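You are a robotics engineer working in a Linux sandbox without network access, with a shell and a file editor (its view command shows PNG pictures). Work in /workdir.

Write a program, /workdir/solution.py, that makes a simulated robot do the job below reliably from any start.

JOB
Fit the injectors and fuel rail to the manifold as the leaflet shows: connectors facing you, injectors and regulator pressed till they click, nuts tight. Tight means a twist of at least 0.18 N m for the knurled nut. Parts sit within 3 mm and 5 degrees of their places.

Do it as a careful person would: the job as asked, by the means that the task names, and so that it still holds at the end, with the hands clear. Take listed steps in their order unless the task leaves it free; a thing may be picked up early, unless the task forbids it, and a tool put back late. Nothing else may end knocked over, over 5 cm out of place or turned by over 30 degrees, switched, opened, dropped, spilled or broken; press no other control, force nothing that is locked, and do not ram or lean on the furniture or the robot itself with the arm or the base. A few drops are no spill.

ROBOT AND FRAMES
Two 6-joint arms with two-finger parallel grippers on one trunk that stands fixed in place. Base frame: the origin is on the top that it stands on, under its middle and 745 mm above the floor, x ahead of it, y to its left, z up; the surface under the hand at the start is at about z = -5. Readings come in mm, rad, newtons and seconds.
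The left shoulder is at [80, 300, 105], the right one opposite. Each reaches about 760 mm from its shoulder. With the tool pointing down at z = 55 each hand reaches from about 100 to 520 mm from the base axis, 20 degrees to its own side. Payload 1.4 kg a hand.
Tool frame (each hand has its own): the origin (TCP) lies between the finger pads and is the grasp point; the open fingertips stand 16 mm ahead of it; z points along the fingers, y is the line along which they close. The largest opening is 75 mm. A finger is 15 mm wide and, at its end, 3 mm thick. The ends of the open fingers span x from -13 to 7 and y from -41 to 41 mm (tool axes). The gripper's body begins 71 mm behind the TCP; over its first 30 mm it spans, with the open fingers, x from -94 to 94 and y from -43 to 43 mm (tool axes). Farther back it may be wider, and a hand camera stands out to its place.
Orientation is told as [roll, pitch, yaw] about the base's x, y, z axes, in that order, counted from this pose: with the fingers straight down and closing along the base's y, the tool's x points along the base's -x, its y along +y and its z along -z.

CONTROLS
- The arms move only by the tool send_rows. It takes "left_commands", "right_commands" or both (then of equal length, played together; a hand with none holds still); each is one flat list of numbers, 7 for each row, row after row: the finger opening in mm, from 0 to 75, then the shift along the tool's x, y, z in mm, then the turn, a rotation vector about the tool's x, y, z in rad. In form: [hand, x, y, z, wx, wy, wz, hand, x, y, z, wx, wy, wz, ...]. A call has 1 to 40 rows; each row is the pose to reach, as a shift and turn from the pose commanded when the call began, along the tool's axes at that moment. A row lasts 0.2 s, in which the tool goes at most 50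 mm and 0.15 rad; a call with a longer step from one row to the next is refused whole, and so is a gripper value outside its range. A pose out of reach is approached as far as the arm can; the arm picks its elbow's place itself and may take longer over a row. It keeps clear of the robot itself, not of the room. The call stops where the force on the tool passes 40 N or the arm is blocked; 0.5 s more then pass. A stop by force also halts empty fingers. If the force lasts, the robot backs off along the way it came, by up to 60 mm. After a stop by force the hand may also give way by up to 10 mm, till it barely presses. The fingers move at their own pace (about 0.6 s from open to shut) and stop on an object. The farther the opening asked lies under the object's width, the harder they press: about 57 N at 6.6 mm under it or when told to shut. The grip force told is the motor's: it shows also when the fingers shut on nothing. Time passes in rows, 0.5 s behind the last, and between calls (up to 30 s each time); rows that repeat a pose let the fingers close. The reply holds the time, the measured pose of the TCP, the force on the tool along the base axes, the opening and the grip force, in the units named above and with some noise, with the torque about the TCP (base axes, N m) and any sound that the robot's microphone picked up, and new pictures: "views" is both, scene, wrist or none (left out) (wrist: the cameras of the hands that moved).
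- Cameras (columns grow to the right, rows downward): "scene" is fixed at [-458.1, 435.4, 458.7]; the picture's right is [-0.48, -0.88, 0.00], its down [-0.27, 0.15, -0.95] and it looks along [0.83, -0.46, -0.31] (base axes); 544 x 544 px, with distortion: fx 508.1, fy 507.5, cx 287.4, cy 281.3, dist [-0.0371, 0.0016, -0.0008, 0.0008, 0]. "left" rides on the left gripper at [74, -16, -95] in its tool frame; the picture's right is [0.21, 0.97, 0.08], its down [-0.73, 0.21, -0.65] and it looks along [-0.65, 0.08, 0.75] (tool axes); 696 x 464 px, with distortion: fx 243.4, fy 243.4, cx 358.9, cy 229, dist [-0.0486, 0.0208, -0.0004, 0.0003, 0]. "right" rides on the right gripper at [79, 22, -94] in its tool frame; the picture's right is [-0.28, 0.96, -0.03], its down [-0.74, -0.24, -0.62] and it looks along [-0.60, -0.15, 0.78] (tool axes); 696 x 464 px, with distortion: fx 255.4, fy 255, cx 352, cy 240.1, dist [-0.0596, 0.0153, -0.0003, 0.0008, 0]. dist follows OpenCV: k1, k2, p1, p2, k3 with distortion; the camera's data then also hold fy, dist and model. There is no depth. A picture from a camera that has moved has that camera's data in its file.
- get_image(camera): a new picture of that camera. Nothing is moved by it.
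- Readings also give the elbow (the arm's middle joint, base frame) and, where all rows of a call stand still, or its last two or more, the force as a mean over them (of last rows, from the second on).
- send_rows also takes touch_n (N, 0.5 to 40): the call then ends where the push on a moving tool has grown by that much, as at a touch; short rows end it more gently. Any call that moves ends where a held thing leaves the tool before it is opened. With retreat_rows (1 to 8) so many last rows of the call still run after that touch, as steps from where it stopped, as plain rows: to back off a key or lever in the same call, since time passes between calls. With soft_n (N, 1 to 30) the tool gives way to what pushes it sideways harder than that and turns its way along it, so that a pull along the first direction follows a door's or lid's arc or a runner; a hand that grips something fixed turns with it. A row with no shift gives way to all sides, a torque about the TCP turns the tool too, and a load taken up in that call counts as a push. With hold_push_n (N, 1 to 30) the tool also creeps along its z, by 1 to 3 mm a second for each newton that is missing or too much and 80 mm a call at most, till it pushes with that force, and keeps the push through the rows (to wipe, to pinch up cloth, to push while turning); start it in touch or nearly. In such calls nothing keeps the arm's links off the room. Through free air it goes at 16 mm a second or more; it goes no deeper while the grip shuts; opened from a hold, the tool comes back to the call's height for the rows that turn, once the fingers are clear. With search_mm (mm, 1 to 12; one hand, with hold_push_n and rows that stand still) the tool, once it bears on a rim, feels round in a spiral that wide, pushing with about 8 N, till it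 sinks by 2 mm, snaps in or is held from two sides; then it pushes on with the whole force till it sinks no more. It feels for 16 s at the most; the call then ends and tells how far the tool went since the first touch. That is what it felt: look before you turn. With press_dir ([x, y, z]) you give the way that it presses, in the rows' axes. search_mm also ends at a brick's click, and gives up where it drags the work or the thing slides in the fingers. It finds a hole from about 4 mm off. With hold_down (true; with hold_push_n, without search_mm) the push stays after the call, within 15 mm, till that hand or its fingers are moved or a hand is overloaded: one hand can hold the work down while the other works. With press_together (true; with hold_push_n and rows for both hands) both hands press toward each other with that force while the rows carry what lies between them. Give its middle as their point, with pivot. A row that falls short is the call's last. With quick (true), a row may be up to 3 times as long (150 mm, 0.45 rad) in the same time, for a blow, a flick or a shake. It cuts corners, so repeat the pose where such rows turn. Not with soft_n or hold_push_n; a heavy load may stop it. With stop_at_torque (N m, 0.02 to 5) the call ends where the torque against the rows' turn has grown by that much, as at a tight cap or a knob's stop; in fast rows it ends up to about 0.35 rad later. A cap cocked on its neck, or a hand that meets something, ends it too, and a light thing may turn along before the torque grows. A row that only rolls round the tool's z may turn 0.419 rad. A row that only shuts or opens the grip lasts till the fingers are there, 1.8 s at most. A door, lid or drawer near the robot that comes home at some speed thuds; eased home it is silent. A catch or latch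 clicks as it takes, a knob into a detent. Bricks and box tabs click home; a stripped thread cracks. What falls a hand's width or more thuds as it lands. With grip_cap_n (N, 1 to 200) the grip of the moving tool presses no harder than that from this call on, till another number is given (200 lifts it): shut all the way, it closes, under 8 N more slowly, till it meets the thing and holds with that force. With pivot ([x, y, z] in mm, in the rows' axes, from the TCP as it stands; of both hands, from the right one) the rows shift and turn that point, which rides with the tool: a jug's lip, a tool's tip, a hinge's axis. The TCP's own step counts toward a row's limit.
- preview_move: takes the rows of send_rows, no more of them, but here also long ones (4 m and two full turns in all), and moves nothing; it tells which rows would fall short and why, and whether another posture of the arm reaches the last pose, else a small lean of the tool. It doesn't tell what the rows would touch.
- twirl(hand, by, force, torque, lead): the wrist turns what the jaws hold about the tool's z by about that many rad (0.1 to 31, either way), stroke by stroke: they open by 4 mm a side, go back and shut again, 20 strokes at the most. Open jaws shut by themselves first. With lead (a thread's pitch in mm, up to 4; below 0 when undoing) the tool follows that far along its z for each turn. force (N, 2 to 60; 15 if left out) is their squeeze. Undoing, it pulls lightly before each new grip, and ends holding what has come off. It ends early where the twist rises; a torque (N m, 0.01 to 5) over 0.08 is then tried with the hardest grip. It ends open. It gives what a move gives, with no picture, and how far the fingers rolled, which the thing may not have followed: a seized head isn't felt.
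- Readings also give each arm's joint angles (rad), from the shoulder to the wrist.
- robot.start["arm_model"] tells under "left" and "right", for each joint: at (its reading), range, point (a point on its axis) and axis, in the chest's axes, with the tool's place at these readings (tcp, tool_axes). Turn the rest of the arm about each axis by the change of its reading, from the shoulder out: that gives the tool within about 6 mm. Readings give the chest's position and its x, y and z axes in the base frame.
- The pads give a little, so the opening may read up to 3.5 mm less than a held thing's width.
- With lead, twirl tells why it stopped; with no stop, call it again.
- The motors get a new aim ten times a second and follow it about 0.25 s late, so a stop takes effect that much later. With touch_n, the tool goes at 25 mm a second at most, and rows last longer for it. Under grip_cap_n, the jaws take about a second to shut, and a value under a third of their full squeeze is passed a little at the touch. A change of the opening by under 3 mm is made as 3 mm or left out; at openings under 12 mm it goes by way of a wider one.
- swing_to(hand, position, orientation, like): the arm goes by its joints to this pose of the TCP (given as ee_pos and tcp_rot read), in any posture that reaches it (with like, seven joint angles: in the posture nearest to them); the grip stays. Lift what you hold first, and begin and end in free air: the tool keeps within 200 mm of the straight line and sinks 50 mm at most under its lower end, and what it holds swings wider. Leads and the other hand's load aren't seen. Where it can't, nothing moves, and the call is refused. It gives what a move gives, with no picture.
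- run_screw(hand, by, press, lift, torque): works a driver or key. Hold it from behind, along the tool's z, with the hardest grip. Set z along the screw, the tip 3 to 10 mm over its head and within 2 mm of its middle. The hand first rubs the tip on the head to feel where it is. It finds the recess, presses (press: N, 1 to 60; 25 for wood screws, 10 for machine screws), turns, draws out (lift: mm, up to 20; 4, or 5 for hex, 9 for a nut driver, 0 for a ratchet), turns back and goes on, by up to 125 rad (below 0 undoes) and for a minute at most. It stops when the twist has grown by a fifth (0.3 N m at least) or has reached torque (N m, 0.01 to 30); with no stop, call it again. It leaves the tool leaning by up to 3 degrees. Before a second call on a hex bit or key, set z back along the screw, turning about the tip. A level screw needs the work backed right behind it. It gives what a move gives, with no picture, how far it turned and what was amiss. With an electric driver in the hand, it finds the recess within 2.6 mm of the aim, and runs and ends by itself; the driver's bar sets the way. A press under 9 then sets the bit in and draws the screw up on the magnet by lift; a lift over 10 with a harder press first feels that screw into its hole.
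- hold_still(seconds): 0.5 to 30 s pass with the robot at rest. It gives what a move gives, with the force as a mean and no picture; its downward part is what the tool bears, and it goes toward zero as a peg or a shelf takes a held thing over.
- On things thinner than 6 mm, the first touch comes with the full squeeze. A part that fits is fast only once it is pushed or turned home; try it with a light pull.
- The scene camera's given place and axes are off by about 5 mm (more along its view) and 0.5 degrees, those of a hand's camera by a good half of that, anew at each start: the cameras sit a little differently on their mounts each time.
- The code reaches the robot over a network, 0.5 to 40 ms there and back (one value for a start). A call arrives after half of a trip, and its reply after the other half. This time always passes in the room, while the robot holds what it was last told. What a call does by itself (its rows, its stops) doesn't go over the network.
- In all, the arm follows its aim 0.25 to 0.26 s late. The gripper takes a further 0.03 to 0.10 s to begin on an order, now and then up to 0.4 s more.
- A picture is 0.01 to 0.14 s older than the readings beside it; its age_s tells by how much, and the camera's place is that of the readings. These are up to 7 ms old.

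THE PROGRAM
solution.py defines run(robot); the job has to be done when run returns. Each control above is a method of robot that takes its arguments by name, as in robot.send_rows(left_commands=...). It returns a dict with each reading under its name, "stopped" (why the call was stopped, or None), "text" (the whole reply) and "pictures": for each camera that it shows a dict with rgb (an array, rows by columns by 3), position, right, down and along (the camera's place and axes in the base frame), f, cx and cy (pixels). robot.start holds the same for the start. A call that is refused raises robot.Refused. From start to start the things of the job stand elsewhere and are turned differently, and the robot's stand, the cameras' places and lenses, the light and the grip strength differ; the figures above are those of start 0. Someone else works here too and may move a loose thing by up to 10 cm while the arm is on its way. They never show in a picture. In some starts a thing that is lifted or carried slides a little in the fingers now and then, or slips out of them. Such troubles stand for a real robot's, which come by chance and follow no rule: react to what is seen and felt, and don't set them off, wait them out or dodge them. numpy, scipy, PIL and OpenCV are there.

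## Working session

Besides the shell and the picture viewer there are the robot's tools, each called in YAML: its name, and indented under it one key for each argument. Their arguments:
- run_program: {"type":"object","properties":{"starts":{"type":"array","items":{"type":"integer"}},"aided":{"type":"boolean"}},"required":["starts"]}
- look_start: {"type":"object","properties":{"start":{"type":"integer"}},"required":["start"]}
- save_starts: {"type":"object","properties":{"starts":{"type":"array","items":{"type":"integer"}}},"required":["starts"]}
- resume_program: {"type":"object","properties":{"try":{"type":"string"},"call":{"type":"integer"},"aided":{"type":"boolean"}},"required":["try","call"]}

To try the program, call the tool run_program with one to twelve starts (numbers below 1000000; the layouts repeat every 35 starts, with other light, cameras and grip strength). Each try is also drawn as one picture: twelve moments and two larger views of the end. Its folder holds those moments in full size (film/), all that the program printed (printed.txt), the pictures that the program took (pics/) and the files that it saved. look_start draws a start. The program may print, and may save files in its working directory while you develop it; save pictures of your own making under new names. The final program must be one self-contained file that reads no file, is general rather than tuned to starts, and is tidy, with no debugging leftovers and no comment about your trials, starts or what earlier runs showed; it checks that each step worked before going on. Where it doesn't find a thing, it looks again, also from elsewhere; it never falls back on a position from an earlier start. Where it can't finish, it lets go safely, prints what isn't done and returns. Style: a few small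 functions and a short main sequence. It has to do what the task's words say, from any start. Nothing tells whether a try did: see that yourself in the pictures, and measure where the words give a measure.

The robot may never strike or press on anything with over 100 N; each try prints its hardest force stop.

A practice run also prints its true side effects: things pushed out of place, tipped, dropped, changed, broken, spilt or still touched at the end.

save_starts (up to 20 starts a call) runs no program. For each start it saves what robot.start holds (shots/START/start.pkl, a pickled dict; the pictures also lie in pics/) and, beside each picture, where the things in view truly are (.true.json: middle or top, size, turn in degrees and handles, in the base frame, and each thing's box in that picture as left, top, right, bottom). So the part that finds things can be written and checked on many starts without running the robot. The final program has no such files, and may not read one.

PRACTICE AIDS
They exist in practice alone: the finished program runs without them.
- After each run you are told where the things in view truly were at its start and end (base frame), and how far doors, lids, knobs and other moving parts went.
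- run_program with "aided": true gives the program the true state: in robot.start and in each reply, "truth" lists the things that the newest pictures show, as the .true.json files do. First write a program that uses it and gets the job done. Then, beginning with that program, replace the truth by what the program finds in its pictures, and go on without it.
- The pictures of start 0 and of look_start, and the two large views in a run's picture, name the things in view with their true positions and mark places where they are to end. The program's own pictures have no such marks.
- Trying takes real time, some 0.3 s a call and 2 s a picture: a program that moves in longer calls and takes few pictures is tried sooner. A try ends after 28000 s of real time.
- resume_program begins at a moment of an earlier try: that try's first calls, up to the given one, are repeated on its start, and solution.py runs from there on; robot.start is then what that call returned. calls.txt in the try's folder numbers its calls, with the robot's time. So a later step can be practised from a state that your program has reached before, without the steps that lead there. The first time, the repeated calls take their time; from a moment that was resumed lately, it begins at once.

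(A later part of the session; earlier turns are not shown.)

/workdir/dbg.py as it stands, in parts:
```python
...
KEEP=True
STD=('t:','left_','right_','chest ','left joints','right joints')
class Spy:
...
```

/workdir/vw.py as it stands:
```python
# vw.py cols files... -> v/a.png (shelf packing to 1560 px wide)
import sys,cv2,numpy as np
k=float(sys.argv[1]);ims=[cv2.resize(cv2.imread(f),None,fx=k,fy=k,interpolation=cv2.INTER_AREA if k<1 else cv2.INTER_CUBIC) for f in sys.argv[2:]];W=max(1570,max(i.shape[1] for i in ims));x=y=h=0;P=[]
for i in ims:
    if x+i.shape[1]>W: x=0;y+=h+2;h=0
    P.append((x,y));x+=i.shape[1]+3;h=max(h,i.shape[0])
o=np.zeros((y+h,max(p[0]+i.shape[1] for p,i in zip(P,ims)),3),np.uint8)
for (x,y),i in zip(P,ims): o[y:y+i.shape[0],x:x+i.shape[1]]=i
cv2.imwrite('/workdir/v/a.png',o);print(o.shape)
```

run_program:
  starts: [3,13,4]
  aided: true

```text
start 3: the program ran to its end; ended at 864 s after 538 calls; force stops 2, the hardest at 56 N; side effects: none; picture: runs/025_start3/film.png
truly, at the start (base frame, mm): injector seal middle [496.0, 181.0, 0.0], turned 42.0 degrees; injector seal middle [313.0, 237.0, 0.0], turned 61.0 degrees; injector seal middle [155.0, 363.0, 0.0], turned 7.0 degrees; injector seal middle [568.0, 234.0, 0.0], turned 5.0 degrees; fuel rail middle [297.0, -23.0, 19.0], turned -118.0 degrees; rail spacer middle [181.0, -243.0, 26.0], turned 171.0 degrees; rail spacer middle [335.0, -210.0, 26.0], turned -171.0 degrees; orange injector middle [410.0, 450.0, 4.0], turned 41.0 degrees; orange injector middle [268.0, 318.0, 4.0], turned -71.0 degrees; orange injector middle [324.0, 208.0, 4.0], turned -84.0 degrees; orange injector middle [615.0, 360.0, 4.0], turned 136.0 degrees; knurled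 nut middle [427.0, -317.0, 2.0], turned 8.0 degrees; knurled nut middle [156.0, -186.0, 2.0], turned -130.0 degrees; injector stand middle [432.0, 246.0, 14.0], turned -107.0 degrees; leaflet middle [640.0, -39.0, 134.0], turned -93.0 degrees
truly, at the end (base frame, mm): injector seal middle [400.0, 102.0, 40.0], turned 22.0 degrees; injector seal middle [391.0, 29.0, 40.0], turned -98.0 degrees; injector seal middle [374.0, -116.0, 40.0], turned -138.0 degrees; injector seal middle [383.0, -44.0, 40.0], turned 109.0 degrees; fuel rail middle [297.0, -23.0, 19.0], turned -118.0 degrees; rail spacer middle [403.0, -83.0, 71.0], turned -164.0 degrees; rail spacer middle [420.0, 62.0, 71.0], turned -117.0 degrees; orange injector middle [410.0, 450.0, 4.0], turned 41.0 degrees; orange injector middle [268.0, 318.0, 4.0], turned -71.0 degrees; orange injector middle [392.0, 103.0, 68.0], turned -97.0 degrees; orange injector middle [615.0, 360.0, 4.0], turned 136.0 degrees; knurled nut middle [427.0, -317.0, 2.0], turned 8.0 degrees; knurled nut middle [156.0, -186.0, 2.0], turned -130.0 degrees; pressure regulator middle [171.0, -42.0, 13.0], turned -85.0 degrees; injector stand middle [432.0, 246.0, 14.0], turned -107.0 degrees; leaflet middle [640.0, -39.0, 134.0], turned -93.0 degrees

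start 13: the program ran to its end; ended at 1117 s after 805 calls; force stops 0; side effects: none; picture: runs/025_start13/film.png
truly, at the start (base frame, mm): injector seal middle [324.0, 308.0, 5.0], turned 28.0 degrees; injector seal middle [136.0, -44.0, 5.0], turned 81.0 degrees; injector seal middle [456.0, -406.0, 5.0], turned -29.0 degrees; injector seal middle [280.0, 364.0, 5.0], turned -162.0 degrees; fuel rail middle [254.0, -126.0, 25.0], turned -89.0 degrees; rail spacer middle [186.0, -394.0, 35.0], turned 23.0 degrees; rail spacer middle [358.0, -335.0, 35.0], turned 32.0 degrees; orange injector middle [335.0, 89.0, 12.0], turned 38.0 degrees; orange injector middle [218.0, 224.0, 10.0], turned -7.0 degrees; orange injector middle [289.0, 173.0, 10.0], turned 154.0 degrees; orange injector middle [499.0, 193.0, 10.0], turned 180.0 degrees; knurled nut middle [448.0, 102.0, 8.0], turned -79.0 degrees; knurled nut middle [306.0, -237.0, 8.0], turned 62.0 degrees; pressure regulator middle [325.0, -474.0, 20.0], turned 166.0 degrees; injector stand middle [391.0, 169.0, 15.0], turned -89.0 degrees; regulator stand middle [282.0, -365.0, 11.0], turned -127.0 degrees
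truly, at the end (base frame, mm): injector seal middle [373.0, -162.0, 50.0], turned 58.0 degrees; injector seal middle [290.0, -35.0, 10.0], turned -178.0 degrees; injector seal middle [372.0, -80.0, 50.0], turned -159.0 degrees; injector seal middle [375.0, -245.0, 50.0], turned 157.0 degrees; fuel rail middle [254.0, -126.0, 25.0], turned -89.0 degrees; rail spacer middle [401.0, -203.0, 85.0], turned 39.0 degrees; rail spacer middle [398.0, -39.0, 85.0], turned 148.0 degrees; orange injector middle [319.0, -46.0, 18.0], turned -177.0 degrees; orange injector middle [218.0, 224.0, 10.0], turned -7.0 degrees; orange injector middle [286.0, 174.0, 10.0], turned 154.0 degrees; orange injector middle [363.0, 2.0, 76.0], turned -90.0 degrees; knurled nut middle [448.0, 102.0, 8.0], turned -79.0 degrees; knurled nut middle [306.0, -237.0, 8.0], turned 62.0 degrees; pressure regulator middle [325.0, -474.0, 20.0], turned 166.0 degrees; injector stand middle [391.0, 169.0, 15.0], turned -89.0 degrees; leaflet middle [655.0, -119.0, 132.0], turned -89.0 degrees

start 4: the program ran to its end; ended at 459 s after 350 calls; force stops 0; side effects: none; picture: runs/025_start4/film.png
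truly, at the start (base frame, mm): injector seal middle [410.0, -310.0, -4.0], turned -164.0 degrees; injector seal middle [443.0, 121.0, -4.0], turned 47.0 degrees; injector seal middle [237.0, 34.0, -4.0], turned -133.0 degrees; fuel rail middle [206.0, -195.0, 13.0], turned -82.0 degrees; rail spacer middle [476.0, -285.0, 22.0], turned -92.0 degrees; rail spacer middle [434.0, -440.0, 22.0], turned 135.0 degrees; orange injector middle [538.0, 290.0, 0.0], turned 62.0 degrees; orange injector middle [261.0, -56.0, 0.0], turned -167.0 degrees; orange injector middle [107.0, 71.0, 0.0], turned -54.0 degrees; orange injector middle [448.0, 255.0, 0.0], turned 7.0 degrees; knurled nut middle [266.0, -481.0, -2.0], turned 91.0 degrees; pressure regulator middle [561.0, -364.0, 9.0], turned -20.0 degrees; regulator stand middle [363.0, -370.0, 19.0], turned 66.0 degrees; injector stand middle [323.0, 255.0, 4.0], turned -86.0 degrees; leaflet middle [632.0, 1.0, 131.0], turned -78.0 degrees; leaflet middle [392.0, 665.0, 131.0], turned -171.0 degrees
truly, at the end (base frame, mm): injector seal middle [202.0, 238.0, -4.0], turned 0.0 degrees; injector seal middle [383.0, -51.0, 35.0], turned -167.0 degrees; fuel rail middle [206.0, -195.0, 13.0], turned -82.0 degrees; rail spacer middle [476.0, -285.0, 22.0], turned -92.0 degrees; rail spacer middle [434.0, -440.0, 22.0], turned 135.0 degrees; orange injector middle [538.0, 290.0, 0.0], turned 62.0 degrees; orange injector middle [261.0, -56.0, 0.0], turned -167.0 degrees; orange injector middle [107.0, 71.0, 0.0], turned -54.0 degrees; orange injector middle [448.0, 255.0, 0.0], turned 7.0 degrees; knurled nut middle [266.0, -481.0, -2.0], turned 91.0 degrees; pressure regulator middle [561.0, -364.0, 9.0], turned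 -20.0 degrees; injector stand middle [323.0, 255.0, 4.0], turned -86.0 degrees; regulator stand middle [363.0, -370.0, 19.0], turned 66.0 degrees
```

```bash
cd /workdir && cat > lg <<'E'
#!/bin/bash
# lg run [pattern] : compact log
grep -E "${2:-plan|MISHAP|inspect|!!|feel|press|reach|turned|Error|Mishap}" runs/$1/out.txt | sed -E "s/'//g; s/\.0\b//g; s/ +/ /g; s/\[ /[/g; s/,//g" | cut -c1-${W:-190}
E
chmod +x lg; ./lg 025_start4 | tail -n 42; echo; ./lg 025_start3
```

```text
317 408 MISHAP a pose is out of reach trace
318 410 !! send_rows None stops so far: 1
319 415 !! send_rows None stops so far: 1
320 419 !! send_rows None stops so far: 1
321 421 !! send_rows None stops so far: 1
322 421 !! send_rows None stops so far: 1
323 422 !! send_rows None stops so far: 1
324 423 !! send_rows None stops so far: 1
325 424 !! send_rows None stops so far: 1
326 425 !! send_rows None stops so far: 1
327 426 !! send_rows None stops so far: 1
328 427 !! send_rows None stops so far: 1
329 428 !! send_rows None stops so far: 1
330 429 !! send_rows None stops so far: 1
331 430 !! send_rows None stops so far: 1
332 431 !! send_rows None stops so far: 1
332 431 MISHAP no hand can take the seal bring
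333 434 !! send_rows None stops so far: 1
334 435 !! send_rows None stops so far: 1
335 436 !! send_rows None stops so far: 1
335 436 MISHAP no hand can take the seal bring
336 439 !! send_rows None stops so far: 1
337 440 !! send_rows None stops so far: 1
338 441 !! send_rows None stops so far: 1
338 441 MISHAP no hand can take the seal bring
339 444 !! send_rows None stops so far: 1
340 445 !! send_rows None stops so far: 1
341 446 !! send_rows None stops so far: 1
341 446 MISHAP no hand can take the seal bring
342 449 !! send_rows None stops so far: 1
343 449 !! send_rows None stops so far: 1
344 450 !! send_rows None stops so far: 1
344 450 MISHAP no hand can take the seal bring
345 453 !! send_rows None stops so far: 1
346 454 !! send_rows None stops so far: 1
347 454 !! send_rows None stops so far: 1
347 454 MISHAP no hand can take the seal bring
348 457 !! send_rows None stops so far: 1
349 458 !! send_rows None stops so far: 1
350 458 !! send_rows None stops so far: 1
 raise Mishap(f"a {name} could not be fitted")
<run_path>.Mishap: a seal could not be fitted

6 8 plan seal [492.87 181.48 5.26] direct 0.86 left hold 0 pitch 0 [397.24 101.99 39.92]
25 34 feel [0.13 0.06 3.4 ] -> [0.17 -1.28 -1.43] seen [0.83 0. -1.87] [-0.4 0.1 0.1] [([400 102 42] tilt 0 yaw 23 [37 47])]
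33 45 inspect seal aside 0.7 height -0.2 tilt 2.2 yaw -165.2 False [([399 102 40] tilt 0 yaw 22 [35 45])]
33 45 plan seal [310.27 236.15 4.76] direct 0.88 left hold 0 pitch 0 [389.27 29.25 40.03]
44 61 !! send_rows stopped in row 5 (left hand): the held thing left the tool; the commanded pose is now the measured one stopped in row 5 (left hand): the held thing left the tool; the comm
44 61 MISHAP the left arm stopped: stopped in row 5 (left hand): the held thing left the tool; the commanded pose is now the measured one trace
58 88 plan seal [290.78 229.81 4.79] direct 1.28 left hold 0 pitch 7 [389.27 29.25 40.03]
79 121 feel [1.21 0.28 3.2 ] -> [-0.31 0.21 -1.87] seen [-0.35 0.49 -1.44] [0.1 -0.7 1.4] [([390 29 41] tilt 178 yaw -98 [36 47])]
87 130 inspect seal aside 0.4 height -0.1 tilt 0.8 yaw -157.5 False [([391 29 40] tilt 180 yaw -98 [35 45])]
87 130 plan seal [565.08 234.28 5.49] direct 1.48 left hold 0 pitch 15 [381.31 -43.49 40.15]
108 173 feel [-0.69 0.6 3.24] -> [0.05 -0.19 -1.71] seen [0.94 -0.8 0.12] [-1.2 0.2 1.1] [([383 -44 44] tilt 2 yaw 108 [39 49])]
116 185 inspect seal aside 1.4 height 4 tilt 2.6 yaw -30 False [([383 -44 44] tilt 3 yaw 108 [38 49])]
116 185 reach seal 1.57 right hold 0 pitch 0 turn 0
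124 204 press 18 [-2.42 0.54 -3.6 ] [-0.8 -0.9 17.7] False
130 212 inspect seal aside 0.4 height 0 tilt 0.9 yaw 0.1 False [([383 -44 40] tilt 0 yaw 109 [35 45])]
130 212 plan seal [151.75 362.62 4.36] direct 1.52 left hold 0 pitch 15 [373.35 -116.23 40.27]
151 247 feel [0.17 0.39 1.82] -> [0.05 -0.54 -0.14] seen [1.03 -0.68 0.62] [1.8 -1.8 0.1] [([375 -117 44] tilt 2 yaw -139 [38 49])]
159 259 inspect seal aside 1.2 height 4 tilt 3.5 yaw 180 False [([375 -117 44] tilt 4 yaw -139 [38 49])]
159 259 reach seal 1.34 right hold 0 pitch 0 turn 0
166 274 press 18 [-0.9 -3.44 -3.92] [-1.1 -0.1 19.6] False
172 284 inspect seal aside 0.1 height 0 tilt 1.1 yaw -0 False [([374 -116 40] tilt 0 yaw -138 [35 45])]
172 284 plan spacer [334.76 -210.15 30. ] direct 0.17 left hold 0 pitch -38 [418.13 62.9 43.89]
194 315 feel [-0.35 0.39 4.44] -> [-0.62 -0.14 -6.66] seen [-0.7 -0.16 -5.89] [1.4 -0.3 -0.1] [([419 63 153] tilt 1 yaw -117 [121 185])]
196 323 press 1 [1.31 -0.43 1.16] [-0.7 -0.3 3.1] False
205 335 inspect spacer aside 0.6 height 0.3 tilt 0.6 yaw -14.8 False [([420 62 71] tilt 0 yaw -117 [39 103])]
205 335 plan spacer [179.58 -244.14 30.08] direct 0.08 right hold 0 pitch -22 [402.21 -82.57 44.13]
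206 337 !! send_rows stopped in row 7 (left hand): the force on the tool passed its limit at 56 N (the readings are from after the stop); the commanded pose is now the measured one stops so 
206 337 MISHAP the left arm stopped: stopped in row 7 (left hand): the force on the tool passed its limit at 56 N (the readings are from after the stop); the commanded pose is now the measur
207 338 !! send_rows None stops so far: 1 the hardest at 56 N
208 339 !! send_rows None stops so far: 1 the hardest at 56 N
209 340 !! send_rows None stops so far: 1 the hardest at 56 N
210 341 !! send_rows None stops so far: 1 the hardest at 56 N
211 342 !! send_rows None stops so far: 1 the hardest at 56 N
212 343 !! send_rows None stops so far: 1 the hardest at 56 N
212 343 plan spacer [179.58 -244.14 30.08] direct 0.08 right hold 0 pitch -22 [402.21 -82.57 44.13]
213 345 !! swing_to None stops so far: 1 the hardest at 56 N
214 348 !! send_rows None stops so far: 1 the hardest at 56 N
215 351 !! send_rows None stops so far: 1 the hardest at 56 N
217 352 !! send_rows None stops so far: 1 the hardest at 56 N
218 353 !! send_rows None stops so far: 1 the hardest at 56 N
219 354 !! send_rows None stops so far: 1 the hardest at 56 N
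220 355 !! send_rows None stops so far: 1 the hardest at 56 N
221 355 !! send_rows None stops so far: 1 the hardest at 56 N
222 357 !! send_rows None stops so far: 1 the hardest at 56 N
223 358 !! send_rows None stops so far: 1 the hardest at 56 N
224 361 !! send_rows None stops so far: 1 the hardest at 56 N
225 362 !! send_rows None stops so far: 1 the hardest at 56 N
226 363 !! send_rows None stops so far: 1 the hardest at 56 N
227 364 !! send_rows None stops so far: 1 the hardest at 56 N
228 364 !! send_rows None stops so far: 1 the hardest at 56 N
229 369 !! send_rows None stops so far: 1 the hardest at 56 N
233 371 !! send_rows None stops so far: 1 the hardest at 56 N
234 373 !! send_rows None stops so far: 1 the hardest at 56 N
236 373 feel [-0.59 0.33 3.35] -> [0.33 -1.22 -6.46] seen [-0.06 0.8 -5.75] [2.2 1 1.2] [([403 -82 153] tilt 0 yaw -164 [121 185])]
237 378 !! send_rows None stops so far: 1 the hardest at 56 N
238 381 !! send_rows None stops so far: 1 the hardest at 56 N
238 381 press 1 [-0.17 -0.44 0.49] [0.5 0.1 5.4] False
239 382 !! send_rows None stops so far: 1 the hardest at 56 N
240 383 !! send_rows None stops so far: 1 the hardest at 56 N
241 383 !! send_rows None stops so far: 1 the hardest at 56 N
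242 384 !! send_rows None stops so far: 1 the hardest at 56 N
243 386 !! send_rows None stops so far: 1 the hardest at 56 N
244 391 !! send_rows None stops so far: 1 the hardest at 56 N
246 397 !! send_rows None stops so far: 1 the hardest at 56 N
247 397 inspect spacer aside 0.6 height 0.4 tilt 0.4 yaw 165 False [([403 -83 71] tilt 0 yaw -164 [39 103])]
247 397 plan injector [310.61 210.57 9.33] direct 0.67 left hold 0 pitch 45 [397.26 101.97 31.64]
248 400 !! send_rows stopped in row 5 (right hand): the force on the tool passed its limit at 56 N (the readings are from after the stop); the commanded pose is now the measured one stops so
248 400 MISHAP the right arm stopped: stopped in row 5 (right hand): the force on the tool passed its limit at 56 N (the readings are from after the stop); the commanded pose is now the meas
249 400 !! send_rows None stops so far: 2 the hardest at 56 N
250 401 !! send_rows None stops so far: 2 the hardest at 56 N
251 403 !! send_rows None stops so far: 2 the hardest at 56 N
252 404 !! send_rows None stops so far: 2 the hardest at 56 N
253 404 !! send_rows None stops so far: 2 the hardest at 56 N
254 406 !! send_rows None stops so far: 2 the hardest at 56 N
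254 406 plan injector [310.61 210.57 9.33] direct 0.67 left hold 0 pitch 45 [397.26 101.97 31.64]
255 407 !! swing_to None stops so far: 2 the hardest at 56 N
256 411 !! send_rows None stops so far: 2 the hardest at 56 N
257 414 !! send_rows None stops so far: 2 the hardest at 56 N
259 416 !! send_rows None stops so far: 2 the hardest at 56 N
260 416 !! send_rows None stops so far: 2 the hardest at 56 N
261 417 !! send_rows None stops so far: 2 the hardest at 56 N
262 418 !! send_rows None stops so far: 2 the hardest at 56 N
263 419 !! send_rows None stops so far: 2 the hardest at 56 N
264 420 !! send_rows None stops so far: 2 the hardest at 56 N
265 422 !! send_rows None stops so far: 2 the hardest at 56 N
266 429 !! send_rows None stops so far: 2 the hardest at 56 N
267 430 !! send_rows None stops so far: 2 the hardest at 56 N
268 431 !! send_rows None stops so far: 2 the hardest at 56 N
269 440 !! send_rows None stops so far: 2 the hardest at 56 N
273 441 !! send_rows None stops so far: 2 the hardest at 56 N
274 442 !! send_rows None stops so far: 2 the hardest at 56 N
275 443 !! send_rows None stops so far: 2 the hardest at 56 N
276 444 !! send_rows None stops so far: 2 the hardest at 56 N
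278 444 feel [-0.02 -0.32 2.51] -> [0.64 0.87 -4.13] seen [0.25 0.69 -3.37] [-0.2 0.2 -0.1] [([396 108 82] tilt 1 yaw -153 [39 125])]
279 451 !! send_rows None stops so far: 2 the hardest at 56 N
280 454 !! send_rows None stops so far: 2 the hardest at 56 N
280 454 press 8 [-0.86 0.05 2.63] [-1.7 1 8.4] False
281 456 !! send_rows None stops so far: 2 the hardest at 56 N
282 456 !! send_rows None stops so far: 2 the hardest at 56 N
283 457 !! send_rows None stops so far: 2 the hardest at 56 N
284 458 !! send_rows None stops so far: 2 the hardest at 56 N
285 460 !! send_rows None stops so far: 2 the hardest at 56 N
286 462 !! send_rows None stops so far: 2 the hardest at 56 N
288 466 !! send_rows None stops so far: 2 the hardest at 56 N
289 466 inspect injector aside 0.8 height 4.3 tilt 1.3 yaw -53.9 False [([396 109 73] tilt 1 yaw -155 [30 116])]
289 466 reach injector 0.32 left hold 0 pitch -15 turn 54
290 471 !! send_rows None stops so far: 2 the hardest at 56 N
291 475 !! send_rows None stops so far: 2 the hardest at 56 N
293 476 !! send_rows None stops so far: 2 the hardest at 56 N
294 477 !! send_rows None stops so far: 2 the hardest at 56 N
295 478 !! send_rows None stops so far: 2 the hardest at 56 N
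296 479 !! send_rows None stops so far: 2 the hardest at 56 N
297 480 !! send_rows None stops so far: 2 the hardest at 56 N
298 481 !! send_rows None stops so far: 2 the hardest at 56 N
299 482 !! send_rows None stops so far: 2 the hardest at 56 N
300 483 !! send_rows None stops so far: 2 the hardest at 56 N
301 485 !! send_rows None stops so far: 2 the hardest at 56 N
301 485 turned [0.01 0.03 -0.06] 9.9
302 485 !! send_rows None stops so far: 2 the hardest at 56 N
303 486 !! send_rows None stops so far: 2 the hardest at 56 N
304 488 !! send_rows None stops so far: 2 the hardest at 56 N
305 490 !! send_rows None stops so far: 2 the hardest at 56 N
307 496 !! send_rows None stops so far: 2 the hardest at 56 N
308 496 inspect injector aside 0.4 height 5.6 tilt 0.9 yaw 0.4 False [([393 104 74] tilt 1 yaw -101 [31 116])]
308 496 reach injector 0.64 left hold 0 pitch -15 turn 0
309 503 !! send_rows None stops so far: 2 the hardest at 56 N
310 505 !! send_rows None stops so far: 2 the hardest at 56 N
312 506 !! send_rows None stops so far: 2 the hardest at 56 N
313 507 !! send_rows None stops so far: 2 the hardest at 56 N
314 508 !! send_rows None stops so far: 2 the hardest at 56 N
315 509 !! send_rows None stops so far: 2 the hardest at 56 N
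316 510 !! send_rows None stops so far: 2 the hardest at 56 N
317 513 !! send_rows None stops so far: 2 the hardest at 56 N
317 513 press 14 [-0.46 0.99 3.11] [-0.2 -1.2 14.4] False
318 514 !! send_rows None stops so far: 2 the hardest at 56 N
319 517 !! send_rows None heard: snap | stops so far: 2 the hardest at 56 N
319 517 press 22 [-0.27 0.1 -2.48] [-0.7 -0.6 21.5] False
320 518 !! send_rows None stops so far: 2 the hardest at 56 N
321 521 !! send_rows None stops so far: 2 the hardest at 56 N
321 521 press 28 [-1.89 0.75 -7.83] [-0.6 -1.2 26.1] False
322 522 !! send_rows None stops so far: 2 the hardest at 56 N
323 527 !! send_rows None stops so far: 2 the hardest at 56 N
323 527 press 33 [-2.25 0.89 -8.84] [0.5 0.1 28.6] False
324 528 !! send_rows None stops so far: 2 the hardest at 56 N
325 529 !! send_rows None stops so far: 2 the hardest at 56 N
326 530 !! send_rows None stops so far: 2 the hardest at 56 N
327 531 !! send_rows None stops so far: 2 the hardest at 56 N
328 534 !! send_rows None stops so far: 2 the hardest at 56 N
330 540 !! send_rows None stops so far: 2 the hardest at 56 N
331 540 inspect injector aside 0.2 height -0.7 tilt 0.5 yaw 0.2 False [([393 103 68] tilt 0 yaw -101 [26 111])]
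331 540 reach injector 0.69 left hold 0 pitch -15 turn 0
332 546 !! send_rows None stops so far: 2 the hardest at 56 N
333 547 !! send_rows None stops so far: 2 the hardest at 56 N
335 548 !! send_rows None stops so far: 2 the hardest at 56 N
336 549 !! send_rows None stops so far: 2 the hardest at 56 N
337 550 !! send_rows None stops so far: 2 the hardest at 56 N
338 551 !! send_rows None stops so far: 2 the hardest at 56 N
339 552 !! send_rows None stops so far: 2 the hardest at 56 N
340 555 !! send_rows None stops so far: 2 the hardest at 56 N
340 555 press 14 [0.28 -0.15 -0.4 ] [1.7 -0.9 13.4] False
341 556 !! send_rows None stops so far: 2 the hardest at 56 N
342 561 !! send_rows None stops so far: 2 the hardest at 56 N
342 561 press 22 [0.66 -0.18 -2.09] [0.9 -0.7 19.7] False
343 562 !! send_rows None stops so far: 2 the hardest at 56 N
344 565 !! send_rows None stops so far: 2 the hardest at 56 N
344 565 press 28 [-1.28 0.44 -5.27] [0.1 -0.4 24] False
345 566 !! send_rows None stops so far: 2 the hardest at 56 N
346 570 !! send_rows None stops so far: 2 the hardest at 56 N
346 570 press 33 [-1.19 0.58 -8.74] [-0.9 0.1 28.1] False
347 572 !! send_rows None stops so far: 2 the hardest at 56 N
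348 572 !! send_rows None stops so far: 2 the hardest at 56 N
349 573 !! send_rows None stops so far: 2 the hardest at 56 N
350 575 !! send_rows None stops so far: 2 the hardest at 56 N
351 577 !! send_rows None stops so far: 2 the hardest at 56 N
353 582 !! send_rows None stops so far: 2 the hardest at 56 N
354 582 inspect injector aside 0.1 height -0.4 tilt 0.1 yaw -8.6 False [([393 103 68] tilt 0 yaw -101 [26 111])]
354 582 reach injector 0.24 left hold 0 pitch -15 turn 9
355 587 !! send_rows None stops so far: 2 the hardest at 56 N
356 589 !! send_rows None stops so far: 2 the hardest at 56 N
358 590 !! send_rows None stops so far: 2 the hardest at 56 N
359 590 !! send_rows None stops so far: 2 the hardest at 56 N
360 592 !! send_rows None stops so far: 2 the hardest at 56 N
361 593 !! send_rows None stops so far: 2 the hardest at 56 N
362 593 !! send_rows None stops so far: 2 the hardest at 56 N
363 594 !! send_rows None stops so far: 2 the hardest at 56 N
364 595 !! send_rows None stops so far: 2 the hardest at 56 N
364 595 turned [-0.02 0 -0.08] 9.9
365 596 !! send_rows None stops so far: 2 the hardest at 56 N
366 597 !! send_rows None stops so far: 2 the hardest at 56 N
367 598 !! send_rows None stops so far: 2 the hardest at 56 N
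368 601 !! send_rows None stops so far: 2 the hardest at 56 N
370 607 !! send_rows None stops so far: 2 the hardest at 56 N
371 607 inspect injector aside 0.1 height -0.3 tilt 0.4 yaw 8.1 False [([392 102 68] tilt 0 yaw -93 [26 111])]
371 607 reach injector 0.16 left hold 0 pitch -15 turn -8
372 614 !! send_rows None stops so far: 2 the hardest at 56 N
373 615 !! send_rows None stops so far: 2 the hardest at 56 N
375 616 !! send_rows None stops so far: 2 the hardest at 56 N
376 617 !! send_rows None stops so far: 2 the hardest at 56 N
377 618 !! send_rows None stops so far: 2 the hardest at 56 N
378 619 !! send_rows None stops so far: 2 the hardest at 56 N
379 620 !! send_rows None stops so far: 2 the hardest at 56 N
380 621 !! send_rows None stops so far: 2 the hardest at 56 N
380 621 turned [0.01 0.01 0.06] 9.9
381 622 !! send_rows None stops so far: 2 the hardest at 56 N
382 623 !! send_rows None stops so far: 2 the hardest at 56 N
383 624 !! send_rows None stops so far: 2 the hardest at 56 N
384 626 !! send_rows None stops so far: 2 the hardest at 56 N
386 633 !! send_rows None stops so far: 2 the hardest at 56 N
387 633 inspect injector aside 0.6 height -0.3 tilt 0.6 yaw -1.9 False [([393 103 68] tilt 0 yaw -100 [26 111])]
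387 633 reach injector 0.64 left hold 0 pitch -15 turn 0
388 640 !! send_rows None stops so far: 2 the hardest at 56 N
389 642 !! send_rows None stops so far: 2 the hardest at 56 N
391 643 !! send_rows None stops so far: 2 the hardest at 56 N
392 643 !! send_rows None stops so far: 2 the hardest at 56 N
393 644 !! send_rows None stops so far: 2 the hardest at 56 N
394 646 !! send_rows None stops so far: 2 the hardest at 56 N
395 646 !! send_rows None stops so far: 2 the hardest at 56 N
396 647 !! send_rows None stops so far: 2 the hardest at 56 N
397 650 !! send_rows None stops so far: 2 the hardest at 56 N
397 650 press 14 [-0.28 0.12 -1.52] [-0.1 0.4 14.6] False
398 651 !! send_rows None stops so far: 2 the hardest at 56 N
399 654 !! send_rows None stops so far: 2 the hardest at 56 N
399 654 press 22 [0.38 1.51 -2.5 ] [-1.6 0.7 22.1] False
400 655 !! send_rows None stops so far: 2 the hardest at 56 N
401 658 !! send_rows None stops so far: 2 the hardest at 56 N
401 658 press 28 [-1.82 1.41 -8.37] [0.5 -0.1 26] False
402 660 !! send_rows None stops so far: 2 the hardest at 56 N
403 662 !! send_rows None stops so far: 2 the hardest at 56 N
403 662 press 33 [-2.1 1.19 -8.87] [-0.6 1.5 28.6] False
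404 663 !! send_rows None stops so far: 2 the hardest at 56 N
405 664 !! send_rows None stops so far: 2 the hardest at 56 N
406 665 !! send_rows None stops so far: 2 the hardest at 56 N
407 666 !! send_rows None stops so far: 2 the hardest at 56 N
408 668 !! send_rows None stops so far: 2 the hardest at 56 N
410 673 !! send_rows None stops so far: 2 the hardest at 56 N
411 673 inspect injector aside 0.2 height -0.3 tilt 0.4 yaw 2.1 False [([393 103 68] tilt 0 yaw -100 [26 111])]
411 673 reach injector 0.66 left hold 0 pitch -15 turn 0
412 678 !! send_rows None stops so far: 2 the hardest at 56 N
413 680 !! send_rows None stops so far: 2 the hardest at 56 N
415 681 !! send_rows None stops so far: 2 the hardest at 56 N
416 682 !! send_rows None stops so far: 2 the hardest at 56 N
417 682 !! send_rows None stops so far: 2 the hardest at 56 N
418 684 !! send_rows None stops so far: 2 the hardest at 56 N
419 684 !! send_rows None stops so far: 2 the hardest at 56 N
420 685 !! send_rows None stops so far: 2 the hardest at 56 N
421 686 !! send_rows None stops so far: 2 the hardest at 56 N
422 688 !! send_rows None stops so far: 2 the hardest at 56 N
422 688 press 14 [0.2 -0.3 -2.16] [0.8 -0.7 13.2] False
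423 689 !! send_rows None stops so far: 2 the hardest at 56 N
424 691 !! send_rows None stops so far: 2 the hardest at 56 N
424 691 press 22 [0.83 1.17 -3.9 ] [-1 -0.2 20.2] False
425 693 !! send_rows None stops so far: 2 the hardest at 56 N
426 695 !! send_rows None stops so far: 2 the hardest at 56 N
426 695 press 28 [-1.35 0.96 -6.03] [0.1 -1.8 25.4] False
427 696 !! send_rows None stops so far: 2 the hardest at 56 N
428 699 !! send_rows None stops so far: 2 the hardest at 56 N
428 699 press 33 [-1.71 1.7 -10.66] [-0.1 -1 29.8] False
429 700 !! send_rows None stops so far: 2 the hardest at 56 N
430 701 !! send_rows None stops so far: 2 the hardest at 56 N
431 702 !! send_rows None stops so far: 2 the hardest at 56 N
432 703 !! send_rows None stops so far: 2 the hardest at 56 N
433 706 !! send_rows None stops so far: 2 the hardest at 56 N
435 711 !! send_rows None stops so far: 2 the hardest at 56 N
436 711 inspect injector aside 0.6 height -0.5 tilt 0.9 yaw 3 False [([393 103 68] tilt 0 yaw -100 [26 111])]
436 711 reach injector 0.19 left hold 0 pitch -15 turn -3
437 715 !! send_rows None stops so far: 2 the hardest at 56 N
438 717 !! send_rows None stops so far: 2 the hardest at 56 N
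440 718 !! send_rows None stops so far: 2 the hardest at 56 N
441 719 !! send_rows None stops so far: 2 the hardest at 56 N
442 719 !! send_rows None stops so far: 2 the hardest at 56 N
443 721 !! send_rows None stops so far: 2 the hardest at 56 N
444 722 !! send_rows None stops so far: 2 the hardest at 56 N
445 722 !! send_rows None stops so far: 2 the hardest at 56 N
446 723 !! send_rows None stops so far: 2 the hardest at 56 N
446 723 turned [0 -0.03 0.07] 9.9
447 724 !! send_rows None stops so far: 2 the hardest at 56 N
448 725 !! send_rows None stops so far: 2 the hardest at 56 N
449 726 !! send_rows None stops so far: 2 the hardest at 56 N
450 729 !! send_rows None stops so far: 2 the hardest at 56 N
452 734 !! send_rows None stops so far: 2 the hardest at 56 N
453 734 inspect injector aside 0.1 height -0 tilt 0.9 yaw -3.3 False [([393 104 68] tilt 1 yaw -103 [26 111])]
453 734 reach injector 0.13 left hold 0 pitch -15 turn 3
454 739 !! send_rows None stops so far: 2 the hardest at 56 N
455 740 !! send_rows None stops so far: 2 the hardest at 56 N
457 741 !! send_rows None stops so far: 2 the hardest at 56 N
458 742 !! send_rows None stops so far: 2 the hardest at 56 N
459 743 !! send_rows None stops so far: 2 the hardest at 56 N
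460 744 !! send_rows None stops so far: 2 the hardest at 56 N
461 745 !! send_rows None stops so far: 2 the hardest at 56 N
462 746 !! send_rows None stops so far: 2 the hardest at 56 N
463 746 !! send_rows None stops so far: 2 the hardest at 56 N
464 747 !! send_rows None stops so far: 2 the hardest at 56 N
465 748 !! send_rows None stops so far: 2 the hardest at 56 N
465 748 turned [0.02 0 -0.05] 9.9
466 749 !! send_rows None stops so far: 2 the hardest at 56 N
467 750 !! send_rows None stops so far: 2 the hardest at 56 N
468 751 !! send_rows None stops so far: 2 the hardest at 56 N
469 754 !! send_rows None stops so far: 2 the hardest at 56 N
471 758 !! send_rows None stops so far: 2 the hardest at 56 N
472 758 inspect injector aside 0.8 height 0.1 tilt 1.1 yaw -2.1 False [([393 103 68] tilt 1 yaw -100 [26 111])]
472 758 reach injector 0.77 left hold 0 pitch -15 turn 0
473 763 !! send_rows None stops so far: 2 the hardest at 56 N
474 765 !! send_rows None stops so far: 2 the hardest at 56 N
476 766 !! send_rows None stops so far: 2 the hardest at 56 N
477 767 !! send_rows None stops so far: 2 the hardest at 56 N
478 768 !! send_rows None stops so far: 2 the hardest at 56 N
479 769 !! send_rows None stops so far: 2 the hardest at 56 N
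480 770 !! send_rows None stops so far: 2 the hardest at 56 N
481 770 !! send_rows None stops so far: 2 the hardest at 56 N
482 771 !! send_rows None stops so far: 2 the hardest at 56 N
483 773 !! send_rows None stops so far: 2 the hardest at 56 N
483 773 press 14 [0.21 -0.43 -2.09] [-0.2 -0.5 14.9] False
484 774 !! send_rows None stops so far: 2 the hardest at 56 N
485 778 !! send_rows None stops so far: 2 the hardest at 56 N
485 778 press 22 [0.34 -0.15 -3.56] [-0.1 -0.9 20.7] False
486 780 !! send_rows None stops so far: 2 the hardest at 56 N
487 782 !! send_rows None stops so far: 2 the hardest at 56 N
487 782 press 28 [-1.37 0.56 -5.53] [0.7 -1 24.3] False
488 783 !! send_rows None stops so far: 2 the hardest at 56 N
489 787 !! send_rows None stops so far: 2 the hardest at 56 N
489 787 press 33 [-1.37 0.54 -10.16] [-0.8 -0.7 28.9] False
490 789 !! send_rows None stops so far: 2 the hardest at 56 N
491 789 !! send_rows None stops so far: 2 the hardest at 56 N
492 790 !! send_rows None stops so far: 2 the hardest at 56 N
493 792 !! send_rows None stops so far: 2 the hardest at 56 N
494 794 !! send_rows None stops so far: 2 the hardest at 56 N
496 798 !! send_rows None stops so far: 2 the hardest at 56 N
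497 798 inspect injector aside 0.2 height -0.2 tilt 0.3 yaw -0.2 False [([393 103 68] tilt 0 yaw -100 [26 111])]
497 798 reach injector 0.64 left hold 0 pitch -15 turn 0
498 803 !! send_rows None stops so far: 2 the hardest at 56 N
499 804 !! send_rows None stops so far: 2 the hardest at 56 N
501 805 !! send_rows None stops so far: 2 the hardest at 56 N
502 806 !! send_rows None stops so far: 2 the hardest at 56 N
503 808 !! send_rows None stops so far: 2 the hardest at 56 N
504 808 !! send_rows None stops so far: 2 the hardest at 56 N
505 809 !! send_rows None stops so far: 2 the hardest at 56 N
506 810 !! send_rows None stops so far: 2 the hardest at 56 N
507 812 !! send_rows None stops so far: 2 the hardest at 56 N
507 812 press 14 [-0.25 0.03 -2.4 ] [0.3 -0.1 11.9] False
508 814 !! send_rows None stops so far: 2 the hardest at 56 N
509 815 !! send_rows None stops so far: 2 the hardest at 56 N
509 815 press 22 [-0.01 0.8 -3.82] [-0.8 1.4 19.5] False
510 816 !! send_rows None stops so far: 2 the hardest at 56 N
511 818 !! send_rows None stops so far: 2 the hardest at 56 N
511 818 press 28 [-1.71 1.67 -5.71] [0.2 -1.5 23.8] False
512 819 !! send_rows None stops so far: 2 the hardest at 56 N
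513 822 !! send_rows None stops so far: 2 the hardest at 56 N
513 822 press 33 [-2.22 1.71 -10.51] [-1.3 0.4 27.4] False
514 823 !! send_rows None stops so far: 2 the hardest at 56 N
515 824 !! send_rows None stops so far: 2 the hardest at 56 N
516 824 !! send_rows None stops so far: 2 the hardest at 56 N
517 826 !! send_rows None stops so far: 2 the hardest at 56 N
518 828 !! send_rows None stops so far: 2 the hardest at 56 N
520 836 !! send_rows None stops so far: 2 the hardest at 56 N
521 836 inspect injector aside 0.6 height -0.1 tilt 0.7 yaw -2.9 False [([393 103 68] tilt 0 yaw -99 [26 111])]
521 836 reach injector 0.16 left hold 0 pitch -15 turn 3
522 845 !! send_rows None stops so far: 2 the hardest at 56 N
523 846 !! send_rows None stops so far: 2 the hardest at 56 N
525 847 !! send_rows None stops so far: 2 the hardest at 56 N
526 848 !! send_rows None stops so far: 2 the hardest at 56 N
527 850 !! send_rows None stops so far: 2 the hardest at 56 N
528 850 !! send_rows None stops so far: 2 the hardest at 56 N
529 851 !! send_rows None stops so far: 2 the hardest at 56 N
530 852 !! send_rows None stops so far: 2 the hardest at 56 N
531 853 !! send_rows None stops so far: 2 the hardest at 56 N
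531 853 turned [-0.02 0 -0.07] 9.9
532 853 !! send_rows None stops so far: 2 the hardest at 56 N
533 854 !! send_rows None stops so far: 2 the hardest at 56 N
534 856 !! send_rows None stops so far: 2 the hardest at 56 N
535 858 !! send_rows None stops so far: 2 the hardest at 56 N
537 864 !! send_rows None stops so far: 2 the hardest at 56 N
538 864 inspect injector aside 0.7 height -0.1 tilt 0.3 yaw 0.8 False [([392 103 68] tilt 0 yaw -97 [25 111])]
 raise Mishap(f"a {name} could not be fitted")
<run_path>.Mishap: a injector could not be fitted
```

```bash
cd /workdir
cat > lg <<'E'
#!/bin/bash
grep -v 'None stops so far' runs/$1/out.txt | awk -v a=${A:-0} '$1+0>=a || $1+0==0' | grep -E "${2:-MISHAP|!!|Error|Mishap}" | sed -E "s/'//g; s/\.0\b//g; s/ +/ /g; s/\[ /[/g; s/,//g; s/\(the readings.*//; s/; the commanded.*//" | cut -c1-${W:-170} | head -n ${N:-30}
E
sed -i "s/STD=('t:',/STD=('stops so','t:',/" dbg.py
A=200 N=9 ./lg 025_start3 'travel|!!'; A=243 N=4 ./lg 025_start3 'travel|!!'; echo; N=12 ./lg 025_start4; echo; N=24 ./lg 025_start13 'MISHAP|!!|inspect inj'
```

```text
201 328 travel left 1 [0.71 0.31 1.41 0.81 1.67 -0.37]
203 330 travel right 1 [0.29 0.64 1.59 0.12 0.35 0.51]
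205 335 travel left 1 [-0.28 -0.59 1.9 1.31 1.58 0. ]
206 337 !! send_rows stopped in row 7 (left hand): the force on the tool passed its limit at 56 N 
213 345 travel left 1 [-0.28 -0.59 1.9 1.31 1.58 0. ]
214 348 travel right 2 [0.52 -0.74 2.41 1.15 1.75 0.52]
223 358 travel right 1 [0.57 0.4 1.03 1.33 1.63 0.15]
228 364 travel left 1 [0.31 0.67 1.14 1.34 0.64 1.94]
236 373 travel left 1 [-0.28 -0.59 1.9 1.31 1.58 0. ]
243 386 travel right 2 [0.12 0.43 1.49 1.28 1.19 1.6 ]
245 391 travel left 2 [1.24 0.52 2.18 -1.4 3.03 0.87]
247 397 travel right 1 [-0.29 -0.6 1.9 1.31 1.59 -0.01]
248 400 !! send_rows stopped in row 5 (right hand): the force on the tool passed its limit at 56 N 

219 275 MISHAP the seal doesnt go in set_in
225 291 !! send_rows stopped in row 14 (right hand): the arm was blocked (hand on something outside)
232 298 MISHAP the seal is gone bring
244 326 MISHAP no hand can take the seal bring
247 333 MISHAP no hand can take the seal bring
250 339 MISHAP no hand can take the seal bring
253 344 MISHAP no hand can take the seal bring
253 344 MISHAP no hand can take the seal bring
317 408 MISHAP a pose is out of reach trace
332 431 MISHAP no hand can take the seal bring
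335 436 MISHAP no hand can take the seal bring
338 441 MISHAP no hand can take the seal bring

43 64 !! send_rows stopped in row 5 (right hand): the held thing left the tool
43 64 MISHAP the right arm stopped: stopped in row 5 (right hand): the held thing left the tool
305 438 MISHAP the injector is not where it was put install
470 657 MISHAP the injector doesnt go in set_in
577 786 inspect injector aside 0 height 5.2 tilt 1.4 yaw -73.7 False [([368 10 87] tilt 2 yaw -167 [39 136])]
593 815 inspect injector aside 0.1 height 6.1 tilt 1.3 yaw -6.5 False [([362 1 88] tilt 1 yaw -94 [40 136])]
610 836 inspect injector aside 0.8 height 5.9 tilt 2.1 yaw 2.2 False [([363 1 88] tilt 1 yaw -88 [40 136])]
622 855 !! send_rows None heard: snap
634 873 inspect injector aside 0.2 height -6.7 tilt 0.6 yaw 4.8 False [([363 1 75] tilt 1 yaw -88 [28 123])]
652 894 inspect injector aside 0.5 height -6.9 tilt 0.8 yaw -2.1 False [([363 2 75] tilt 1 yaw -92 [28 123])]
678 931 inspect injector aside 0.4 height -6.8 tilt 0.7 yaw -3.7 False [([363 2 75] tilt 0 yaw -92 [28 123])]
697 954 inspect injector aside 0.3 height -6.7 tilt 0.6 yaw -0.5 False [([363 2 75] tilt 0 yaw -89 [28 123])]
722 993 inspect injector aside 0.3 height -6.7 tilt 1.1 yaw 5.6 False [([363 2 76] tilt 1 yaw -89 [28 123])]
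738 1018 inspect injector aside 0.4 height -6.3 tilt 0.9 yaw 2 False [([363 2 76] tilt 1 yaw -94 [28 123])]
763 1057 inspect injector aside 0.4 height -6.7 tilt 0.8 yaw 1.3 False [([363 2 75] tilt 0 yaw -93 [28 123])]
789 1095 inspect injector aside 0.3 height -6.6 tilt 1 yaw -3.9 False [([363 3 76] tilt 1 yaw -93 [28 123])]
805 1117 inspect injector aside 0.8 height -6.7 tilt 1.1 yaw -0.1 False [([363 2 76] tilt 1 yaw -90 [28 123])]
```

```bash
cd /workdir && N=24 W=150 ./lg 025_start4 'plan|feel|grip' | tail -n 16; echo; A=255 N=26 W=150 ./lg 025_start13 'plan|feel|grip|press|MISH'; python3 vw.py 1 $(ls runs/025_start4/s/*sight.jpg | sed -n '5,7p') $(ls runs/025_start13/s/0{2[6-9],3[0-6]}*{sight,refit}.jpg | head -9)
```

```text
96 161 feel [1.42 1.5 3.51] -> [1.58 0.73 0.06] seen [0.79 1.67 0.16] [0.6 0.8 3.3] [([395 -119 39] tilt 1 yaw -92 [34 44])]
106 167 feel [-0.09 -0.21 2.42] -> [-0.1 1.96 -0.33] seen [-0.38 2.7 -4.38] [0.1 0.2 2.5] [([395 -120 39] tilt 2 yaw -93 [33 44])]
116 173 feel [0.85 -0.78 2.57] -> [-1. 1.98 -0.6 ] seen [-3.57 5.48 -7.4 ] [-0.3 0.5 0.8] [([395 -124 47] tilt 5 yaw -93 [41 53])]
126 187 feel [1.16 0.07 3.24] -> [-0.24 0.67 -3.09] seen [-1.93 3.35 -4.73] [0.2 0 1.2] [([400 -131 54] tilt 2 yaw -93 [49 59])]
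136 195 feel [0.3 0.1 4.03] -> [-0.2 -0.13 -1.39] seen [-2.51 2.8 -5.84] [0.2 0.8 0.3] [([403 -135 56] tilt 5 yaw -93 [50 62])]
145 200 feel [1.54 0.65 2.65] -> [0.57 0.34 -2.1 ] seen [-1.31 3.15 -6.25] [0.5 0.4 0.5] [([406 -138 60] tilt 6 yaw -93 [54 66])]
155 210 feel [-1.1 -1.76 2.76] -> [0.2 0.32 -1.07] seen [-1.2 2.48 -6.93] [0.9 0.5 0.1] [([408 -142 77] tilt 6 yaw -91 [71 83])]
166 218 feel [-6.24 3.37 2.16] -> [-5.56 3.41 1.62] seen [-7.63 5.71 -1.77] [-1.1 1.8 0.9] [([412 -147 93] tilt 5 yaw -91 [88 99])]
181 241 feel [-9.23 0.81 5.4 ] -> [-8.83 0.45 1.19] seen [-8.64 4.03 -2.27] [-2.5 2.9 2.5] [([383 -51 35] tilt 0 yaw -167 [30 40])]
192 252 feel [-10.12 1.58 6.2 ] -> [-9.61 1.44 4.37] seen [-9.61 1.44 4.37] [-3.4 2.9 3.6] [([412 -150 105] tilt 8 yaw -81 [98 111])]
205 263 feel [-9.18 2.45 9.22] -> [-9.21 1.74 2.46] seen [-8.84 1.63 3.61] [-3.3 2 2.4] [([412 -150 104] tilt 9 yaw -79 [97 110])]
218 274 feel [-9.75 2.58 5.4 ] -> [-9.25 1.94 0.62] seen [-13.76 2.63 -0.85] [-3 3.5 4.7] [([383 -51 35] tilt 0 yaw -167 [30 40])]
229 295 plan seal [422.16 -66.64 102.86] direct 0.86 right hold 0 pitch 0 [391.62 -120.25 39.59]
253 344 plan seal [201.32 238.48 4.94] direct 1.70 left hold 0 pitch -22 [391.62 -120.25 39.59]
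265 365 grip seal width 14 of 18.8 6.1 off [-2. -1.34 -1.44]
281 384 feel [-1.07 0.12 1.59] -> [-0.43 0.14 0.43] seen [0.38 1.24 -0.18] [1.7 -1.5 3.4] [([383 -51 35] tilt 0 yaw -167 [30 40])]

259 357 feel [-0.25 0.16 2.97] -> [0.09 -0.25 -8.44] seen [0.25 0.34 -8.5 ] [0.5 0.2 1.1] [([402 -203 176] tilt 1 yaw 39 [140 211])]
261 367 press 1 [0.33 0.78 0.58] [-0.8 -0.4 5] False
270 381 plan injector [331.05 78.51 15.78] direct 1.87 right hold 1 pitch 45 [369.14 2.07 36.38]
279 399 grip injector width 19.2 of 20.4 39.9 off [-0.29 -0.46 1.04]
294 418 feel [0.16 0.34 3.4 ] -> [0.59 -0.04 -4.96] seen [-0.17 1.08 -3.33] [-0.3 -0.5 0.6] [([373 10 98] tilt 1 yaw 154 [50 146])]
296 424 press 8 [-1.49 0.9 3.55] [-3.4 -1 9.8] False
305 438 MISHAP the injector is not where it was put install
321 476 plan injector [296.69 182.95 10. ] direct 1.03 left hold 0 pitch 68 [369.14 2.07 36.38]
331 506 grip injector width 11.5 of 12.9 40.7 off [1.28 -0.63 -0.6 ]
345 529 feel [0.58 5.46 7.77] -> [2.76 7.56 3.75] seen [2.76 7.56 3.75] [-2.5 3.9 6.6] [([368 16 107] tilt 3 yaw -169 [59 156])]
356 541 feel [-1.83 7.26 6.56] -> [0.61 7.51 5.41] seen [0.61 7.51 5.41] [-3.3 3.8 5.4] [([366 15 109] tilt 3 yaw -169 [60 157])]
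367 553 feel [-0.58 5.52 9.11] -> [2.55 6.97 7.51] seen [2.55 6.97 7.51] [-3.8 3.9 6.1] [([367 12 111] tilt 3 yaw -171 [63 160])]
378 565 feel [2.54 -7.16 7.58] -> [6.24 -5.14 6.68] seen [6.24 -5.14 6.68] [-0.2 -0.2 5.1] [([370 2 108] tilt 5 yaw -171 [59 157])]
391 579 feel [3.45 -4.32 6.91] -> [6.25 -3.89 5.49] seen [6.25 -3.89 5.49] [-0.2 -1.9 3.6] [([369 4 108] tilt 3 yaw -171 [60 157])]
401 589 feel [1.99 -3.61 7.13] -> [5.28 -3.38 5.98] seen [5.28 -3.38 5.98] [-2.1 -2.4 4.8] [([369 7 109] tilt 2 yaw -171 [60 157])]
412 600 feel [2.28 -5.61 6.91] -> [5.85 -5.47 5.52] seen [5.85 -5.47 5.52] [-2.6 -0.8 5.9] [([368 4 108] tilt 2 yaw -172 [59 156])]
423 611 feel [1.65 -6.76 6.31] -> [6.46 -4.99 4.74] seen [6.46 -4.99 4.74] [-1.1 -0.5 5.7] [([370 4 108] tilt 3 yaw -172 [59 156])]
436 624 feel [3.78 -4.46 6.11] -> [6.8 -3.43 4.99] seen [6.8 -3.43 4.99] [-0.7 -0.7 5.3] [([370 3 108] tilt 3 yaw -172 [60 157])]
447 635 feel [4.64 -4.48 5.69] -> [7.61 -3.09 4.69] seen [7.61 -3.09 4.69] [1.3 0.2 3.6] [([370 4 108] tilt 4 yaw -172 [59 157])]
458 645 feel [3.61 -4.78 6.09] -> [6.53 -3.47 4.74] seen [6.53 -3.47 4.74] [-1.5 -0.6 6.1] [([369 4 108] tilt 4 yaw -172 [59 157])]
469 656 feel [0.88 -5.49 6.98] -> [4.18 -6.75 5.05] seen [4.18 -6.75 5.05] [-1.6 -0.1 5.2] [([370 3 108] tilt 2 yaw -172 [60 157])]
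470 657 MISHAP the injector doesnt go in set_in
485 679 plan injector [503.09 205.4 10.79] direct 0.99 left hold 0 pitch 45 [369.14 2.07 36.38]
493 688 grip injector width 11.9 of 12.9 41.7 off [-1.54 0.64 2.12]
507 708 feel [5.23 1.64 9.76] -> [13.21 1.8 1.14] seen [13.21 1.8 1.14] [2.5 0.1 2.8] [([380 11 102] tilt 4 yaw -159 [53 151])]
518 720 feel [6.42 1.62 9.21] -> [11.92 2.4 -0.22] seen [11.92 2.4 -0.22] [4.9 -0.5 1.6] [([378 10 100] tilt 4 yaw -159 [51 149])]
(1046, 1566, 3)
```

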